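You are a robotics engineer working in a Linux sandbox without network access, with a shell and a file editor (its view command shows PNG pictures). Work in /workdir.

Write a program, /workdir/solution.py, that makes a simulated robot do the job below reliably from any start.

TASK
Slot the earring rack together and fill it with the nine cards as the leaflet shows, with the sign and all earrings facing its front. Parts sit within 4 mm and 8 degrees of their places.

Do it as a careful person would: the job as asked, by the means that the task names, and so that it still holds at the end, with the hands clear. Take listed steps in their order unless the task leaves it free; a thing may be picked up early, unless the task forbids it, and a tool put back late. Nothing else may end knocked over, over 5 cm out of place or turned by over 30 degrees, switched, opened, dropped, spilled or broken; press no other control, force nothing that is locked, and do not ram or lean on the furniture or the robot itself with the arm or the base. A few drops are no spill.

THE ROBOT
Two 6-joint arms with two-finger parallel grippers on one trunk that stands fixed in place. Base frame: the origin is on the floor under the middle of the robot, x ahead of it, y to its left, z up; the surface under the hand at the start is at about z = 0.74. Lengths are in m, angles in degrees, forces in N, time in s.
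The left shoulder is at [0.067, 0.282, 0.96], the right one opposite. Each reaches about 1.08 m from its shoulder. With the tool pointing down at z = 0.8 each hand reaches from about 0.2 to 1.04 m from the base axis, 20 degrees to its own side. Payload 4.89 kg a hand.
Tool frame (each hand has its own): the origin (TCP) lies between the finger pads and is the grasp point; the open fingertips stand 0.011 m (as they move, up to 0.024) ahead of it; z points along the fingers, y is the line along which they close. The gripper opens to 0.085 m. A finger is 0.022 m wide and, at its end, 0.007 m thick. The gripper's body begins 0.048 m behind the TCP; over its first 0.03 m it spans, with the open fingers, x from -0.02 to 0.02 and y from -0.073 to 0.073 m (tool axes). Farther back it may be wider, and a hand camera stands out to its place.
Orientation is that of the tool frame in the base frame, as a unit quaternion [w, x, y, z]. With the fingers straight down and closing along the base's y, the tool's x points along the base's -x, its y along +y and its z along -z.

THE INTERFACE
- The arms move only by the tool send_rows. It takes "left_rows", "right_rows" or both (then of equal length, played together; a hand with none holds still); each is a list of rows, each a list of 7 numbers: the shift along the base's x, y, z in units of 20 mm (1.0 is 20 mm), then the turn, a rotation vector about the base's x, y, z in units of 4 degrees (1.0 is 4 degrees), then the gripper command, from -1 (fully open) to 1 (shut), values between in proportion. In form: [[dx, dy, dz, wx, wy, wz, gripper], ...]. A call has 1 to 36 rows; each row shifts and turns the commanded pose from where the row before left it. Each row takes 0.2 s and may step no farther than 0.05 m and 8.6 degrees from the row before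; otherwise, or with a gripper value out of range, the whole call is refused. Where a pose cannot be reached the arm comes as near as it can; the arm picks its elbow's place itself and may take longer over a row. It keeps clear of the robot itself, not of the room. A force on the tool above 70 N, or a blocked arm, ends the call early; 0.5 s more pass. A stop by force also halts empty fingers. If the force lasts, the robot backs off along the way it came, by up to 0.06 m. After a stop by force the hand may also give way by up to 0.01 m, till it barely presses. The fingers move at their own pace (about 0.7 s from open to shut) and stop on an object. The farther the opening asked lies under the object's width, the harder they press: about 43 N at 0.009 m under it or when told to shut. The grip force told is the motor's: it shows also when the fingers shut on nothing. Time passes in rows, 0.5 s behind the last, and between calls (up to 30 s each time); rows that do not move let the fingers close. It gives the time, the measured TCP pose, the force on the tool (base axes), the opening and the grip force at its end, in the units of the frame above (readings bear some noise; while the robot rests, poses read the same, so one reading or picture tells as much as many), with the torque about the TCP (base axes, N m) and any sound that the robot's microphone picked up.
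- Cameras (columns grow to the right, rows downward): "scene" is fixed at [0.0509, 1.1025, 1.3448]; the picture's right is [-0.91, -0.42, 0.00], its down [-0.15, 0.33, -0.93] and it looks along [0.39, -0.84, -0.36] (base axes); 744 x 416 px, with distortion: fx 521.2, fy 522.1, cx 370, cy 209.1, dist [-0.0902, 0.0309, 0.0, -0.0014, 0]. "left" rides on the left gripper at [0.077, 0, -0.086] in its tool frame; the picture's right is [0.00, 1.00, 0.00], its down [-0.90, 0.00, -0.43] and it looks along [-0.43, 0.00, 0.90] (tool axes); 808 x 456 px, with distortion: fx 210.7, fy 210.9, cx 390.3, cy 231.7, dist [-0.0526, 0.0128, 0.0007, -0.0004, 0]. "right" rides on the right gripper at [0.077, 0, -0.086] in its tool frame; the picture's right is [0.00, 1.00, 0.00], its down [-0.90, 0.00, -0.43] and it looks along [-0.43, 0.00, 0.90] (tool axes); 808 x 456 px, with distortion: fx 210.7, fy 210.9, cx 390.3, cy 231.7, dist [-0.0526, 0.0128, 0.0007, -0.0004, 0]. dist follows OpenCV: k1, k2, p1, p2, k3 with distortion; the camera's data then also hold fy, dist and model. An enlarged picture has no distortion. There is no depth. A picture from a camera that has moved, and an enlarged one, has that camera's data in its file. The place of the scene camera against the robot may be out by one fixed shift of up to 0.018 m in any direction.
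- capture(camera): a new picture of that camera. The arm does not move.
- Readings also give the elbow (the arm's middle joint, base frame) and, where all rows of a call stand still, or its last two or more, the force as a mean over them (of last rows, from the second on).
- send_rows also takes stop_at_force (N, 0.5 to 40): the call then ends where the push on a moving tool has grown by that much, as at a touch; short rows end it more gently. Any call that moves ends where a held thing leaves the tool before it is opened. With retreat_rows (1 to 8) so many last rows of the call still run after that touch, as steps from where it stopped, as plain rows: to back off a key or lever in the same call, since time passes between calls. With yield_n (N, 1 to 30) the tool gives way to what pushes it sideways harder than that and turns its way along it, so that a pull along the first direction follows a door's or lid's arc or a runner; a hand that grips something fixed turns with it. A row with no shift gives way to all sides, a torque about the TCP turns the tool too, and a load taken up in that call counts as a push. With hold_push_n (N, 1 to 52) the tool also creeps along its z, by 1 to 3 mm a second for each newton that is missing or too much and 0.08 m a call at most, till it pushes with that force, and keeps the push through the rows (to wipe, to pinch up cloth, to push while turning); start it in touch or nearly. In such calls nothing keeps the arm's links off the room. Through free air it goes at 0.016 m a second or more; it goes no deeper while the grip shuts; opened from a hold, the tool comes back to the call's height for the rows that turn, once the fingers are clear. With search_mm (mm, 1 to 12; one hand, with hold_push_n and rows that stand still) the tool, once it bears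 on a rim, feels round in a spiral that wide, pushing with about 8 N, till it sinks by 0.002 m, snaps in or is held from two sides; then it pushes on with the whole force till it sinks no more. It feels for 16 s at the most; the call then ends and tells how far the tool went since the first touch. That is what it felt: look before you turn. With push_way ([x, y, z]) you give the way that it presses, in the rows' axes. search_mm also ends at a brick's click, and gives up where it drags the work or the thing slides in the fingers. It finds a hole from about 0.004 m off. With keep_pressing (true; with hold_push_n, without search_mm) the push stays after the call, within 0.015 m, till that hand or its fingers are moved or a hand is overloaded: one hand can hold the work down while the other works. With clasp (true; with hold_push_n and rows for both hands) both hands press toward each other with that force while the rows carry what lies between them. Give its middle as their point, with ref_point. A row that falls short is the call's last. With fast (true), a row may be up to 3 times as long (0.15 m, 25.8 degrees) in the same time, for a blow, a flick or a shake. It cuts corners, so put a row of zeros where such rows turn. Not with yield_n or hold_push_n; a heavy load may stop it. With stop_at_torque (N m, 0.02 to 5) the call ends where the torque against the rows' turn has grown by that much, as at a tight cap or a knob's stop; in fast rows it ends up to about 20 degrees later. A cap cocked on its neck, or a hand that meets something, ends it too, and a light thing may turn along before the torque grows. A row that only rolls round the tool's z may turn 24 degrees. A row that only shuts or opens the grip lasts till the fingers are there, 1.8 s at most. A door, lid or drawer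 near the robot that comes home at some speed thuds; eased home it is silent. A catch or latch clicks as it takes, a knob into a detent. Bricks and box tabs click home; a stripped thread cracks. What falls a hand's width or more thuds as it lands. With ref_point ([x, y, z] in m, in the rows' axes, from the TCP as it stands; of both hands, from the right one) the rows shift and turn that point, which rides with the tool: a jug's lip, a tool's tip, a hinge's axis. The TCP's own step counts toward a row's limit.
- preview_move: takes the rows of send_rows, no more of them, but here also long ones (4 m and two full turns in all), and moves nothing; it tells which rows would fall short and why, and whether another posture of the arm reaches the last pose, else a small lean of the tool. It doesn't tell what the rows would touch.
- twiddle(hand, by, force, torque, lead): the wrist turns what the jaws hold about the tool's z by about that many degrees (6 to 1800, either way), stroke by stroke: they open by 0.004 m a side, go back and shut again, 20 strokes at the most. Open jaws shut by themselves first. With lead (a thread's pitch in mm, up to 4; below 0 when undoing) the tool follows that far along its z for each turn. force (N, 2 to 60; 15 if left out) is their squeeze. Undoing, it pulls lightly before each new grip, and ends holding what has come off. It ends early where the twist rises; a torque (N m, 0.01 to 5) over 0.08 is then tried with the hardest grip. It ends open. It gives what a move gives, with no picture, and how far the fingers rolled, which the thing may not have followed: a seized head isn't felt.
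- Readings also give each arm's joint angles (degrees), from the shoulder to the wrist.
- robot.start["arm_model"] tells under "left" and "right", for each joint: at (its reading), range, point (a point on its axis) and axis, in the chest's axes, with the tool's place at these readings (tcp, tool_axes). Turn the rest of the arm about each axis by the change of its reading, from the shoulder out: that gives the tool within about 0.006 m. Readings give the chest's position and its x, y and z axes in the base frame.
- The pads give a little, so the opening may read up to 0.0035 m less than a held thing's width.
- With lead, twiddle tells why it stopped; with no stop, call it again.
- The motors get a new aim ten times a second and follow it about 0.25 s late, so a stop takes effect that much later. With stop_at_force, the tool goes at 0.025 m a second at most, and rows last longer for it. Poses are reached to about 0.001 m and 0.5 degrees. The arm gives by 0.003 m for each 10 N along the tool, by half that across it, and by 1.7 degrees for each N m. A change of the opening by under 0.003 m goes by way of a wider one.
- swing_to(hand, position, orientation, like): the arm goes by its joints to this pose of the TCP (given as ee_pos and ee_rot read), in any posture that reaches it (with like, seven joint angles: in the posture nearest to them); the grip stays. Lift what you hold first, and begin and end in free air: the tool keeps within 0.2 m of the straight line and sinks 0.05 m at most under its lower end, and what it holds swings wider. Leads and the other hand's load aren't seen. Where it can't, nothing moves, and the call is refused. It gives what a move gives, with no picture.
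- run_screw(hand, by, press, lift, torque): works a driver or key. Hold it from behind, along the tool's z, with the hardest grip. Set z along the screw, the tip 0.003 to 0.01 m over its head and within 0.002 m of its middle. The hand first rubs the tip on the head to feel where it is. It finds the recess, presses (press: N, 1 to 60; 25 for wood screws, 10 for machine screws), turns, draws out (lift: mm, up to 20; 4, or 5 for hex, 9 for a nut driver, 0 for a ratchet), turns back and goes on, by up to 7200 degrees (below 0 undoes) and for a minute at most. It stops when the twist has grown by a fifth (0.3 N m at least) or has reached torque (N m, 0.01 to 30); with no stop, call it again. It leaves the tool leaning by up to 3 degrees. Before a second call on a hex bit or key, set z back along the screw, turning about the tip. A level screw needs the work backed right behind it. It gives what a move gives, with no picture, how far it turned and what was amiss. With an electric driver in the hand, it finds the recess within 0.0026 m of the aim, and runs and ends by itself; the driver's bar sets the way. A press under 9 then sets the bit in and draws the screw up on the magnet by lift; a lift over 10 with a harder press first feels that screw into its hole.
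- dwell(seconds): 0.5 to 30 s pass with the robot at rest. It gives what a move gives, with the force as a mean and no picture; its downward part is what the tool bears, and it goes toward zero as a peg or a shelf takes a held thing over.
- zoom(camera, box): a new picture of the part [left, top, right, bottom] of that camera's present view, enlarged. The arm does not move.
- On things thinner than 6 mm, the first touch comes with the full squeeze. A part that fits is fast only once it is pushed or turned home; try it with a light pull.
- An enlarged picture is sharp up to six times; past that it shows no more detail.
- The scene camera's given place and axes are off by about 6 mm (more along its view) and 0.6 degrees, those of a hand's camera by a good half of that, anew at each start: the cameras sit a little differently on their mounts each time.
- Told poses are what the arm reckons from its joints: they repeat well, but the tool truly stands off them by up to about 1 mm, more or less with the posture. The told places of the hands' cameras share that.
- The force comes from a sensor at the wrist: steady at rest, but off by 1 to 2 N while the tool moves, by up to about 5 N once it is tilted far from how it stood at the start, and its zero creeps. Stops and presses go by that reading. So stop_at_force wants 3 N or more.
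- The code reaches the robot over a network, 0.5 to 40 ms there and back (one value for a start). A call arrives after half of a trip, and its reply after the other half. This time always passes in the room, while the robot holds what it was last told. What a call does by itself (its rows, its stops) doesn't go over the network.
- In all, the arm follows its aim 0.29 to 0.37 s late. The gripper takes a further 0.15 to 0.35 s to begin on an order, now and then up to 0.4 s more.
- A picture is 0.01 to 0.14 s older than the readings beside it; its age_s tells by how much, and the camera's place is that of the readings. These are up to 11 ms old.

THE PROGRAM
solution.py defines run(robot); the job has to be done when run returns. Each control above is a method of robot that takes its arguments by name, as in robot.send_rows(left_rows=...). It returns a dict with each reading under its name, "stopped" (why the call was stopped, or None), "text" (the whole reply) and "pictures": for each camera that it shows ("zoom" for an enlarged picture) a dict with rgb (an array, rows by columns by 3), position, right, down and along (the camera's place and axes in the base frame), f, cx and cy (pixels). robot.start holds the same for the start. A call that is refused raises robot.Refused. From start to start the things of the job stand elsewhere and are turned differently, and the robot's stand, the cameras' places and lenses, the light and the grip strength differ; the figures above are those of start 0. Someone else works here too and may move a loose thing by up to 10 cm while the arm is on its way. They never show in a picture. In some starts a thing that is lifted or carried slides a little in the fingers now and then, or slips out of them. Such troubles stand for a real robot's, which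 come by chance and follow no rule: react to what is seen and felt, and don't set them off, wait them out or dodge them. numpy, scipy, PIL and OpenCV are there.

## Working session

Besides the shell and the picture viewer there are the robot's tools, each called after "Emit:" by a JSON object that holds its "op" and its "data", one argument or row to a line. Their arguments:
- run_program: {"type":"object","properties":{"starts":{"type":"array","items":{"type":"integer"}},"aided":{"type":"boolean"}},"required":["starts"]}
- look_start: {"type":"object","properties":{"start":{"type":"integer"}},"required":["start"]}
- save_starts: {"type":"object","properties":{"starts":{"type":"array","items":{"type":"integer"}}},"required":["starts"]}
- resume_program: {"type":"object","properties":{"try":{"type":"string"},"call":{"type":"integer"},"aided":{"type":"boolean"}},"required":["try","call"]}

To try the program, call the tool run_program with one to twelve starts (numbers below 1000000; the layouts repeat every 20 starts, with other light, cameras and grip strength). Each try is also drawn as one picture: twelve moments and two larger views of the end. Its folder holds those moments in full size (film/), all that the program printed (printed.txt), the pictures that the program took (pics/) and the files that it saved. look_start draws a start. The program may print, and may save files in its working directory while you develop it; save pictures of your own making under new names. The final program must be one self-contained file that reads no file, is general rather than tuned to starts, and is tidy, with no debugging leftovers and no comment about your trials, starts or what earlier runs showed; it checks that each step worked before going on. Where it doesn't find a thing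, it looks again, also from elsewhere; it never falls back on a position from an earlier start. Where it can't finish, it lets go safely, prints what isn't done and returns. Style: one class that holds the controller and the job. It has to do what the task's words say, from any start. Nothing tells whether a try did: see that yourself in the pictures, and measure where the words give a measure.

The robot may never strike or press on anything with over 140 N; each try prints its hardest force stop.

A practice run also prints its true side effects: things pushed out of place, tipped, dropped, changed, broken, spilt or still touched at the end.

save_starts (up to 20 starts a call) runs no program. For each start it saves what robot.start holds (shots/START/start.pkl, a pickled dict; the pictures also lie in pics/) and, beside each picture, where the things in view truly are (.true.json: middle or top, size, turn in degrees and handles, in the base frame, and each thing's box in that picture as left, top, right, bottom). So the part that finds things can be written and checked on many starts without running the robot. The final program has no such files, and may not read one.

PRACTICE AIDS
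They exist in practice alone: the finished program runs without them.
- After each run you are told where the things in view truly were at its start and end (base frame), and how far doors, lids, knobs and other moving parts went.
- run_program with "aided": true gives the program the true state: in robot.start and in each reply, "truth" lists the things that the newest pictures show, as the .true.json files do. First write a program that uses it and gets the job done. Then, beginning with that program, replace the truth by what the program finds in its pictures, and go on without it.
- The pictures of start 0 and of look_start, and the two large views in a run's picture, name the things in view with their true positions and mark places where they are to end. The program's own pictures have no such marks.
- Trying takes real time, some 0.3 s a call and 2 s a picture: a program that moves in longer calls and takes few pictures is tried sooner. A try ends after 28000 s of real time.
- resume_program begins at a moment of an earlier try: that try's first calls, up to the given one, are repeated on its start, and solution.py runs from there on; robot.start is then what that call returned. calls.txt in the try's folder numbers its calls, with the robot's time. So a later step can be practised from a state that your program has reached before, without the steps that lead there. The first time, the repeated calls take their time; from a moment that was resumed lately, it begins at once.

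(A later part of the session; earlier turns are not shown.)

```bash
cd /workdir && sed -n 830,1280p solution.py
```

```text
        for view in views:
            columns, rows = np.rint(self.project(view, points[self.in_sight(view, points, screens)])[0]).astype(int).T
            found.append(view.colours[rows, columns] - self.table_colour[view.hand])
        return np.concatenate(found)

    def note_table(self, views):
        """Takes the table's colour from the cooler half of what one hand's pictures show of it."""
        hand = views[0].hand
        self.table_colour[hand] = np.zeros(3, np.float32)
        found = self.colours_at(views, grid(range(400, 900, 10), range(-400, 300, 10), [TABLE]))
        self.table_colour[hand] = np.median(found[found[:, 0] < np.percentile(found[:, 0], 70)], axis=0)

    def wall(self, views, lines):
        """Of these lines on the table, from near to far, a point of the one along which it meets a wall."""
        shades = [self.colours_at(views, line)[:, 2] for line in lines]
        profile = np.array([np.median(shade) if len(shade) > 5 else np.nan for shade in shades])
        crease = np.nan_to_num(np.minimum(profile[:-8], profile[8:]) - profile[4:-4])
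        return lines[3 + crease.argmax() if crease.max() > 0.1 else 0][0]

    def tint_images(self, view, tints):
        """How well each pixel fits each colour, and last where the hand leaves the view free."""
        free = np.isinf(self.depth_image(view, self.loads(view))).astype(np.float32)
        colours = view.colours - self.table_colour[view.hand]
        images = []
        for tint in tints:
            low, high = np.array(TINTS[tint], np.float32).T
            inside = np.minimum(colours - low, high - colours) / np.float32([0.1, 0.04, 0.3])
            images.append(np.clip(inside.min(axis=2) + 0.5, 0, 1) * free)
        return [*images, free]

    def candidates(self, views, thing, centre, radius, yaws, count):
        """The likeliest poses of a thing with all that stands in it, within a square on the table, by their colours."""
        cell, group = 4.0, self.group(thing)
        rest = shift(z=thing.pose[2, 3]) @ inv(upright(thing.pose)) @ thing.pose
        probes = [(tint, weight / sum(other.kind == member.kind for other in group),
                   carry(rest @ inv(thing.pose) @ member.pose, points))
                  for member in group for tint, weight, points in PROBES[member.kind] if member is thing or weight > 0]
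        border = int(max(np.linalg.norm(points[:, :2], axis=1).max() for _, _, points in probes) / cell) + 2
        size = 2 * int(radius / cell) + 1
        corner = np.array(centre[:2]) - cell * (size // 2)
        tints = sorted({tint for tint, _, _ in probes})
        images = [self.tint_images(view, tints) for view in views]
        maps = {}
        for z in {round(z) for _, _, points in probes for z in points[:, 2]}:
            plane = np.array([[cell, 0, corner[0] - cell * border], [0, cell, corner[1] - cell * border], [0, 0, z], [0, 0, 1]])
            total = 0
            for view, layers in zip(views, images):
                lens = np.array([[view.f, 0, view.centre[0]], [0, view.f, view.centre[1]], [0, 0, 1]])
                warp = lens @ (inv(self.eye(view)) @ plane)[:3]
                cells = np.arange(size + 2 * border)
                ahead = warp[2, 0] * cells + warp[2, 1] * cells[:, None] + warp[2, 2] > 30
                flags = cv2.INTER_LINEAR | cv2.WARP_INVERSE_MAP
                total += ahead * np.float32([cv2.warpPerspective(layer, warp, ahead.shape, flags=flags) for layer in layers])
            maps[z] = dict(zip(tints, total[:-1] / (total[-1] + 0.1)))
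        best, best_yaw = np.full((size, size), -9, np.float32), np.zeros((size, size))
        for yaw in yaws:
            score = np.zeros((size, size), np.float32)
            for tint, weight, points in probes:
                for x, y, z in carry(turn(z=yaw), points):
                    column, row = border + round(x / cell), border + round(y / cell)
                    score += weight / len(points) * maps[round(z)][tint][row:row + size, column:column + size]
            best_yaw[score > best] = yaw
            best = np.maximum(best, score)
        places = corner + cell * np.dstack(np.meshgrid(np.arange(size), np.arange(size)))
        half = np.abs(carry(rest, corners(thing.model))[:, :2]).max(axis=0)
        found = []
        while len(found) < count and best.max() > 0.4:
            peak = np.unravel_index(best.argmax(), best.shape)
            pose = shift(*places[peak]) @ turn(z=best_yaw[peak])
            found.append(pose @ rest)
            offsets = np.abs((places - places[peak]) @ pose[:2, :2])
            alike = np.abs((best_yaw - best_yaw[peak] + 90) % 180 - 90) < 20
            best[np.all(offsets < half + 8, axis=2) | alike & np.all(offsets < 2 * half, axis=2)] = -9
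        return found

    def support(self, views, model, pose):
        """The share of a model's edges that the pictures show, each one with some leeway for its camera's error."""
        fits = [self.fit([view], model, pose, (6, 6, 6, 0.05, 0.05, 1), (11, 11, 10, 0, 0, 0), frame=upright(pose))
                for view in views]
        return sum(fit.match * fit.samples for fit in fits) / (sum(fit.samples for fit in fits) + 1)

    def search(self, views, thing, centre, radius, yaws, count=1):
        """Up to count poses for a thing: found by its colours, and borne out by its edges."""
        model, found = self.group_model(thing), []
        poses = [self.fit(views, model, pose, (6, 6, 0.3, 0.05, 0.05, 3), (9, 9, 0, 0, 0, 5), frame=upright(pose)).pose
                 for pose in self.candidates(views, thing, centre, radius, yaws, count + 1)]
        for support, pose in sorted(((self.support(views, model, pose), pose) for pose in poses), key=lambda pair: -pair[0]):
            if support > 0.62 and all(np.linalg.norm((pose - other)[:3, 3]) > 20 for other in found):
                found.append(pose)
        return found[:count]

    # ------------------------------------------------------------------ finding a part that may lie in any way

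    def clues(self, view, part):
        """What a picture shows of a part: the distances to edges that nothing else explains, by direction, and to its colours."""
        screens = self.obstacles(part)
        slopes = [np.int16(np.clip(30 * slope / view.grain, -20000, 20000)) for slope in view.slopes]
        edges = cv2.Canny(*slopes, 120, 220, L2gradient=True) > 0
        known = np.zeros(edges.shape, np.uint8)
        points = along_edges(joined(screens), 20000)[0]
        columns, rows = np.rint(self.project(view, points[self.in_sight(view, points, screens)])[0]).astype(int).T
        known[rows, columns] = 1
        scale = view.f / (self.eye(view)[2, 3] - TABLE)
        depth = self.depth_image(view, screens)
        edges &= (cv2.dilate(known, np.ones((2 * int(scale) + 3,) * 2)) == 0) & (depth > 120)
        printed = [(model, pose) for model, pose in screens if model is MODELS["leaflet"] or model is SIGN]
        edges &= np.isinf(depth) | (depth < self.depth_image(view, printed))
        slope_u, slope_v = view.slopes
        doubled = np.arctan2(np.sum(-2 * slope_u * slope_v, axis=2), np.sum(slope_v ** 2 - slope_u ** 2, axis=2))
        masks = [~edges | (np.cos(doubled - 2 * np.pi * k / DIRECTIONS) < np.cos(0.6)) for k in range(DIRECTIONS)]
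        tinted = self.tint_images(view, [part.name if part.kind == "card" else "any wood"])[0] > 0.4
        glaring = view.rgb.max(axis=2) > 248
        masks.append(~(tinted | glaring | vivid(view.colours - self.table_colour[view.hand])))
        distances = [cv2.distanceTransform(mask.astype(np.uint8), cv2.DIST_L2, 3) / scale for mask in masks]
        return SimpleNamespace(view=view, depth=depth, distances=distances, scale=scale)

    def likeness(self, clue, model, poses, slack):
        """How well a model at each of these poses lies on a picture's new edges, within slack, and on its own colours."""
        near = [np.maximum(1 - distance / slack, 0) for distance in clue.distances]
        layers = [layer - cv2.blur(layer, (int(8 * slack * clue.scale) | 1,) * 2) for layer in near[:-1]] + [2 * near[-1] - 2]
        layers, depth = (np.pad(images, ((0, 0), (1, 1), (1, 1))) for images in (np.float32(layers), clue.depth[None]))
        points, ways = along_edges(model, int(10 + 70 / slack))
        points = np.r_[points, within_boxes(model, 8)]
        view, scores = clue.view, []
        for some in np.array_split(poses, len(poses) // 4000 + 1):
            chunk = np.float32(inv(self.eye(view))[:3]) @ some
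            x, y, z = chunk.transpose(1, 0, 2) @ np.float32(np.c_[points, np.ones(len(points))].T)
            dx, dy, dz = chunk[..., :3].transpose(1, 0, 2) @ np.float32(ways.T)
            x, y, count = x / np.maximum(z, 1), y / np.maximum(z, 1), len(ways)
            layer = np.full(x.shape, DIRECTIONS)
            angles = np.arctan2(dy - y[:, :count] * dz, dx - x[:, :count] * dz)
            layer[:, :count] = np.rint(angles * (DIRECTIONS / np.pi)).astype(int) % DIRECTIONS
            columns, rows = (np.clip(np.float32(view.f) * a + np.float32(centre + 1.5), 0, size - 1).astype(int)
                             for a, centre, size in zip((x, y), view.centre, depth.shape[:0:-1]))
            evidence = np.where(z < depth[0, rows, columns] + slack, layers[layer, rows, columns], -0.008 * slack)
            scores.append(evidence[:, :count].mean(axis=1) + evidence[:, count:].mean(axis=1))
        return np.concatenate(scores)

    def hunt(self, views, part, centre, radius, guesses):
        """The likeliest poses of a part round a place, with their scores: many are drawn by lot, the good ones improved."""
        lot, count = self.lot, 400000
        clues = [self.clues(view, part) for view in views]
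        pivot, half = shift(*middle(part.model)), extent(part.model)
        model = joined([(part.model, inv(pivot))])
        poses = np.tile(np.eye(4, dtype=np.float32), (count, 1, 1))
        for chunk in np.split(poses, 20):
            leans = np.c_[lot.uniform(-180, 180, len(chunk)), np.maximum(lot.uniform(-50, 90, len(chunk)), 0)]
            sides = lot.choice(CUBE_TURNS, len(chunk))[:, :3, :3]
            chunk[:, :3, :3] = Rotation.from_euler("ZX", leans, degrees=True).as_matrix() @ sides
        poses[:, :2, 3] = centre[:2] + lot.uniform(-radius, radius, (count, 2))
        poses[:, 2, 3] = TABLE + np.abs(poses[:, 2, :3]) @ half + lot.choice([4, 4, 24, 110], count) * lot.uniform(0, 1, count)
        poses[:200] = lot.choice(guesses, 200) @ pivot
        levers = np.sqrt(np.sum(half ** 2) - half ** 2)
        for slack, kept, tries in ((10, count, 1), (8, 8000, 16), (6, 3000, 30), (4.5, 1000, 60),
                                   (3.5, 400, 80), (2.5, 200, 120), (2, 100, 150)):
            steps = np.tile(np.eye(4, dtype=np.float32), (tries, 1, 1))
            spread = slack * np.linspace(0, 1, tries)[:, None] * lot.normal(size=(tries, 6))
            steps[:, :3, 3], steps[:, :3, :3] = 0.7 * spread[:, :3], Rotation.from_rotvec(spread[:, 3:] / levers).as_matrix()
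            trials = (poses[:kept, None] @ steps).reshape(-1, 4, 4)
            trials[:, 2, 3] = np.maximum(trials[:, 2, 3], TABLE - 2 + np.abs(trials[:, 2, :3]) @ half)
            scores = sum(self.likeness(clue, model, trials, slack) for clue in clues).reshape(-1, tries) / len(views)
            order = np.argsort(-scores.max(axis=1))
            poses, scores = trials[order * tries + scores.argmax(axis=1)[order]], scores.max(axis=1)[order]
        apart = [k for k in range(len(poses)) if np.all(np.linalg.norm(poses[:k, :3, 3] - poses[k, :3, 3], axis=1) > 3)]
        return [(to_pose(to_six(poses[k])) @ inv(pivot), scores[k]) for k in apart[:6]]

    def facing(self, views, part, pose):
        """From 1 if a part's faces show the colours that this pose gives them to -1 if not; 0 if they are hidden."""
        kind, screens = KINDS[part.kind], [(part.model, pose), *self.obstacles(part)]
        if not kind.marks:
            return 1
        views = [view for view in views if abs(unit((inv(pose) @ self.eye(view))[:3, 3])[1]) >= kind.glance]
        votes = np.concatenate([vote * (2 * kind.test(self.colours_at(views, carry(pose, points), screens)) - 1)
                                for vote, points in kind.marks])
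        return votes.sum() / max(len(votes), 10)

    def best_turn(self, views, part, pose, former, trust):
        """Of the ways to turn a part over within its outline, the one that edges, colours and its former pose bear out best."""
        pivot, half = shift(*middle(part.model)), extent(part.model)
        turns = [pose @ pivot @ way @ inv(pivot) for way in CUBE_TURNS if np.allclose(np.abs(way[:3, :3]) @ half, half, atol=1)]
        fits = [self.fit(views, part.model, turned, (1, 1, 1, 2, 2, 2), None, self.obstacles(part), pose @ pivot)
                for turned in turns]
        most = max(fit.samples for fit in fits) + 1
        merits = [(fit.match - 0.4) * fit.samples / most + 0.3 * self.facing(views, part, fit.pose)
                  + trust * np.sum(fit.pose[:3, :3] * former[:3, :3]) for fit in fits]
        return fits[int(np.argmax(merits))]

    # ------------------------------------------------------------------ what is on the table

    def add(self, kind, pose, host=None):
        """Enters a thing in the list. It is astray while its pose is unknown, and sure when it is known which way round it is."""
        thing = SimpleNamespace(kind=kind, name=kind, model=MODELS[kind], pose=pose, host=host,
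                                grasp=None, held=None, origin=None, astray=False, sure=True, trail=[])
        self.things.append(thing)
        return thing

    def group(self, thing):
        """A thing with all that stands in it."""
        return [thing, *(other for other in self.things if other.host is thing)]

    def group_model(self, thing):
        return joined([(member.model, inv(thing.pose) @ member.pose) for member in self.group(thing)])

    def shift_group(self, thing, pose):
        motion = pose @ inv(thing.pose)
        for member in self.group(thing):
            member.pose = motion @ member.pose

    def loads(self, view):
        """What the hands hold in this picture, as pairs of a model and its pose."""
        return [(part.model, view.tools[hand] @ part.held) for hand, part in self.load.items() if part is not None]

    def refit(self, views, thing, spread, *searches, reach=0):
        """Brings the pose of a thing, and of all that stands in it, up to date; tells whether it was seen."""
        screens = self.obstacles(*self.group(thing)) + self.loads(views[0])
        fit = self.fit_warily(views, self.group_model(thing), thing.pose, spread, searches, screens, upright(thing.pose), reach)
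        seen = fit.match > 0.45 and fit.samples > 4 * np.abs(fit.moved).max()
        if seen:
            self.shift_group(thing, fit.pose)
        return seen

    def namesakes(self, thing):
        """The other things of the same kind whose places are known."""
        return [other for other in self.things if other.kind == thing.kind and not other.astray
                and all(other is not some for some in (thing, *self.load.values()))]

    def spot(self, views, thing):
        """Searches pictures for a thing that has been moved; tells whether it was found."""
        centre, others = thing.pose[:3, 3], self.namesakes(thing)
        poses = self.search(views, thing, centre, 140, heading(thing.pose) + np.arange(-60, 61, 3), 1 + len(others))
        poses = [pose for pose in poses if all(np.linalg.norm((pose - other.pose)[:3, 3]) > 20 for other in others)]
        if poses:
            self.shift_group(thing, min(poses, key=lambda pose: np.linalg.norm(pose[:3, 3] - centre)))
        return bool(poses)

    def survey(self, stations):
        """Pictures from well above the table, by each hand from its own side."""
        views = []
        for hand, side in SIDE.items():
            for x, y, yaw, tilt in stations:
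                self.travel(hand, pointing(x, side * y, 1080, side * yaw, tilt))
                views.append(self.picture(hand))
            self.park(hand)
        return views

    @staticmethod
    def looking(target, yaw, tilt, distance):
        """The pose of a hand whose camera looks at a point from this side and this far."""
        pose = pointing(0, 0, 0, yaw, tilt)
        return shift(*(target - distance * (pose @ turn(y=-19))[:3, 2] - (pose @ CAMERA)[:3, 3])) @ pose

    def vantage(self, hand, target, yaw, tilt, distance):
        """Brings the hand's camera to look at a point from this side, or tells that it cannot."""
        for scale in (1.0, 1.15, 1.3, 1.5):
            goal = self.looking(target, yaw, tilt, scale * distance)
            if self.reaches(hand, goal) and self.room(hand, [goal], self.outline(hand), self.scenery()) > 20:
                return self.make_way(hand, goal)
        return False

    def views_round(self, target, radius):
        """Pictures of a place from above and from all sides, by the nearer hand or else by the other."""
        views = []
        for hand in sorted(SIDE, key=lambda hand: -SIDE[hand] * target[1]):
            for yaw, tilt in ((0, 15), (-90, 15), (0, -19), (0, -50), (90, -50), (90, 15), (45, 15), (-45, 15)):
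                if len(views) < 5 and self.vantage(hand, target, SIDE[hand] * yaw, tilt, 190 + radius):
                    views.append(self.picture(hand, target + radius * grid((-1, 1), (-1, 1), (-0.3, 0.3))))
        if not views:
            raise Setback("no hand can look at the place")
        self.catch_up(views)
        return views

    def catch_up(self, views):
        """Brings the poses of all that these pictures take in up to date, also of what has been knocked aside."""
        for thing in self.things:
            if thing.host is None and not thing.astray and thing.kind != "leaflet":
                seen = self.refit(views, thing, (3, 3, 0.7, 0.1, 0.1, 1.5), (5, 5, 0, 0, 0, 2), (16, 16, 0, 0, 0, 6))
                sightings = sum(self.in_sight(view, thing.pose[None, :3, 3])[0] for view in views)
                if not seen and sightings > 2 and thing.origin is None:
                    self.spot(views, thing)

    def take_stock(self):
        """Finds everything on the table, looking from more places as long as something is missing."""
        views = self.survey([(540, 250, 0, 0), (780, 250, 0, 5), (650, 100, 90, 0)])
        for hand in SIDE:
            self.note_table([view for view in views if view.hand == hand])
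        ahead = self.wall(views, [grid([x], range(0, 400, 10), [TABLE]) for x in range(930, 1300, 5)])[0]
        right = self.wall(views, [grid(range(350, 720, 10), [y], [TABLE]) for y in range(-545, -850, -5)])[1]
        self.corner = corner_shape(ahead, right)
        missing = {}
        for kind, (count, height, part, places) in STOCK.items():
            missing[kind] = [self.add(kind, shift(z=TABLE + height)) for _ in range(count)]
            for place in places:
                self.add(part, shift(z=TABLE + height) @ shift(*place), missing[kind][0])
        for stations in ([], [(430, 120, 0, 0), (660, 60, 0, 10)], [(620, 330, -60, 0), (760, 150, 50, 5)]):
            views += self.survey(stations) if missing else []
            for kind, things in list(missing.items()):
                yaws = range(0, 360 if kind in ("panel holder", "leaflet") else 180, 3)
                poses = self.search(views, things[0], (700, -30), 520, yaws, len(things))
                if len(poses) == len(things):
                    for thing, pose in zip(missing.pop(kind), poses):
                        self.shift_group(thing, pose)
        if missing:
            raise Setback("not found: " + ", ".join(missing))
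        self.base = self.things[0]
        for hand in SIDE:
            self.calibrate(hand)
        for thing in self.things:
            if thing.host is None and thing.kind not in ("base", "leaflet"):
                self.refit(views, thing, (6, 6, 0.3, 0.05, 0.05, 3), (9, 9, 0, 0, 0, 3), reach=30)
        self.read_sign()
        self.read_cards()

    def find_again(self, hand, thing):
        """Looks from above, and from more and more sides, for a thing that has been moved."""
        views, centre = [], thing.pose[:3, 3]
        for swing in (0, 60, -60, 120, -120):
            if self.vantage(hand, centre, swing - SIDE[hand] * 15, 0 if swing else 10, 400):
                views.append(self.picture(hand, centre + rectangle(230, 230, 0)))
                if self.spot(views, thing):
                    return
        raise Setback("the %s was not found again" % thing.name)

    def locate(self, part, seats, anywhere=True):
        """Finds a part that has gone astray: in its holder or a seat, round where it was lost, or anywhere on the table."""
        pivot, (holder, home) = shift(*middle(part.model)), part.origin
        lost, size = np.r_[(part.pose @ pivot)[:2, 3], TABLE + 35], np.linalg.norm(extent(part.model))
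        quarters = sorted(grid((480, 800), (-300, 170), lost[2:]), key=lambda quarter: np.linalg.norm(quarter - lost))
        finds = []
        for centre, radius in [(lost, 75), (lost, 150)] + anywhere * [(centre, 255) for centre in (lost, *quarters)]:
            views, screens = self.views_round(centre, radius + 0.7 * size), self.obstacles(part)
            rests = [holder.pose @ home] * (holder is not part) + [self.site.pose @ seat for seat in seats]
            found = [(score, self.fit(views, part.model, pose, (3, 3, 3, 4, 4, 4), None, screens, pose @ pivot))
                     for pose, score in self.hunt(views, part, centre, radius, [part.pose, *rests])]
            found += [(0.35, self.fit(views, part.model, pose, (1, 1, 2, 3, 2, 1), None, screens, pose))
                      for pose in rests if self.facing(views, part, pose) > 0.3]
            for score, fit in found:
                known = any(np.linalg.norm(((fit.pose - other.pose) @ pivot)[:3, 3]) < 7 for other in self.namesakes(part))
                distance = np.linalg.norm(((fit.pose @ pivot)[:3, 3] - lost)[:2])
                merit = score + fit.match * fit.samples / (fit.samples + 30) - np.clip((distance - 60) / 500, 0, 0.2)
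                finds.append((merit if fit.match > 0.55 and not known else 0, distance, fit, views))
            merit, distance, fit, views = max(finds, key=lambda find: find[0])
            if merit > (0.88 if anywhere and radius < 200 else 0.7):
                break
        else:
            glimpsed = merit > 0.5 and distance < 60
            part.pose = fit.pose if glimpsed else shift(z=TABLE - (part.pose @ pivot)[2, 3]) @ part.pose
            raise Loss("the %s was not found again" % part.name)
        part.pose, part.astray = self.best_turn(views, part, fit.pose, part.pose, 0.002).pose, False
        self.settle(views, part)
        part.sure = part.pose[2, 2] > 0.97 and self.facing(views, part, part.pose) > 0.3
        at_home = holder is not part and np.linalg.norm((part.pose - holder.pose @ home)[:3, 3]) < 11
        part.host = holder if at_home and part.sure else None

    def settle(self, views, part):
        """Makes the pose of a part that lies flat on the table, the base or a holder exactly level."""
        pivot = shift(*middle(part.model))
        up = max(part.pose[:3, :3].T * np.sign(part.pose[2, :3])[:, None], key=lambda axis: axis[2])
        level = shift(*(part.pose @ pivot)[:3, 3]) @ turn(*np.degrees(np.cross(up, [0, 0, 1])))
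        level = level @ shift(*-(part.pose @ pivot)[:3, 3]) @ part.pose
        over_base = np.all(np.abs((inv(self.base.pose) @ level @ pivot)[:2, 3]) < extent(BASE)[:2])
        height = min(carry(level, corners(part.model))[:, 2].min() - TABLE - np.array([0, 18 if over_base else 16]), key=abs)
        if up[2] > np.cos(np.radians(min(6, 150 / extent(part.model).max()))) and abs(height) < 3.5:
            part.pose = shift(z=-height) @ level
            self.refit(views, part, (3, 3, 0.01, 0.01, 0.01, 3), None)

    def front_first(self, views, pose):
        """The base's pose, turned so that its brass plate lies at the front."""
        strip = grid(range(-24, 25, 4), [-72], [12])
        plain = np.median(self.colours_at(views, carry(pose, strip + [0, 40, 0])), axis=0)
        poses = [pose, pose @ turn(z=180)]
        contrasts = [np.linalg.norm((self.colours_at(views, carry(p, np.r_[strip - [0, 2, 0], strip + [0, 2, 0]])) - plain)
                                    * [1, 3, 1], axis=1).mean() for p in poses]
        return poses[int(np.argmax(contrasts))]

    def calibrate(self, hand):
        """Finds how the hand's camera sits on its mount, from pictures of the base taken from several sides."""
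        for _ in range(3):
            views = []
            for yaw, tilt in ((0, 0), (0, -25), (90, -25), (90, 5), (-90, 5), (-90, -25), (0, 25), (45, 10), (-45, 10)):
                if len(views) < 6 and self.vantage(hand, self.base.pose[:3, 3], SIDE[hand] * yaw, tilt, 320):
                    views.append(self.picture(hand, carry(self.base.pose, corners(BASE)), 12))
            agreeing = [self.solve_mount(hand, views, search) for search in ((18, 18, 14, 0, 0, 0), (9, 9, 9, 0, 0, 0), None)]
            if agreeing[-1] >= max(len(views) - 1, 4):
                self.base.pose = self.front_first(views, self.base.pose)
                return
            self.find_again(hand, self.base)
        raise Setback("the camera of the %s hand could not be calibrated" % hand)

    def solve_mount(self, hand, views, search):
        """Sets the camera's mount and the base's pose so that these pictures agree; tells how many of them do."""
        sightings = []
        for view in views:
            fit = self.fit([view], BASE, self.base.pose, (8, 8, 8, 1, 1, 3), search, self.obstacles(self.base))
            scatter = 4 * np.linalg.inv(fit.information + 1e-3 * np.eye(6)) + np.diag([0.4] * 3 + [0.04] * 3) ** 2
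            if fit.match > 0.5:
                sightings.append((view.told, inv(self.eye(view)) @ fit.pose, np.linalg.cholesky(np.linalg.inv(scatter)).T))

        def base_at(x):
            return shift(x[6], x[7], TABLE + 6 + x[8]) @ turn(z=x[9])

        def residuals(x):
            misses = [weight @ to_six(inv(told @ to_pose(x[:6]) @ seen) @ base_at(x)) for told, seen, weight in sightings]
            return np.concatenate([x[:3] / 5, x[3:6] / 0.35, x[8:9], *misses])

        if len(sightings) < 3:
            return 0
        start = np.r_[to_six(self.mount[hand]), self.base.pose[:2, 3], 0, heading(self.base.pose)]
        solution = least_squares(residuals, start, loss="soft_l1", f_scale=1.5)
        self.mount[hand], self.base.pose = to_pose(solution.x[:6]), base_at(solution.x)
        return int(np.sum(np.abs(solution.fun[7:]).reshape(-1, 6).max(axis=1) < 4))

    def face_view(self, thing, tilt, distance):
        """A picture of a holder with its parts from the side nearer to the robot, which becomes its front."""
        if thing.pose[:2, 1] @ thing.pose[:2, 3] < 0:
            for member in self.group(thing):
                member.pose = member.pose @ turn(z=180)
        for swing in (0, 20, -20):
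            for hand in sorted(SIDE, key=lambda hand: -SIDE[hand] * thing.pose[1, 3]):
                if self.vantage(hand, thing.pose[:3, 3] + [0, 0, 30], heading(thing.pose) + 90 + swing, tilt, distance):
                    view = self.picture(hand, carry(thing.pose, corners(self.group_model(thing))))
                    if self.refit([view], thing, (4, 4, 0.3, 0.05, 0.05, 2), (6, 6, 0, 0, 0, 3)):
                        return view
                    self.find_again(hand, thing)
                    break
        raise Setback("the %s could not be seen" % thing.name)

    def read_sign(self):
        """Tells the sign's green front from its plain back."""
        sign = next(thing for thing in self.things if thing.kind == "sign")
        view = self.face_view(sign.host, 25, 260)
        if self.facing([view], sign, sign.pose) < 0:
            sign.pose = sign.pose @ turn(z=180)

    def read_cards(self):
        """Tells the cards' colours, and on which side their earrings hang."""
        cards = [thing for thing in self.things if thing.kind == "card"]
        view = self.face_view(cards[0].host, 14, 240)
        plain = []
        for card in cards:
            top = self.colours_at([view], carry(card.pose, grid(range(-18, 19, 3), [-1], (52, 55, 58))))
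            plain.append(np.median(top, axis=0))
            drops = self.colours_at([view], carry(card.pose, grid((-11, -10, -9, 9, 10, 11), [-4], range(24, 32))))
            if np.percentile(np.linalg.norm((drops - plain[-1]) * [1, 2, 0], axis=1), 70) < 0.4:
                card.pose = card.pose @ turn(z=180)
            card.pose = card.pose @ SAG
        self.refit([view], cards[0].host, (3, 3, 0.3, 0.05, 0.05, 1), (3, 3, 0, 0, 0, 0))
        order = sorted(range(9), key=lambda k: plain[k][2] + plain[k][0])
        order[3:] = sorted(order[3:], key=lambda k: plain[k][0])
        for rank, k in enumerate(order):
            cards[k].name = ("black", "white", "brown")[rank // 3] + " card"
```

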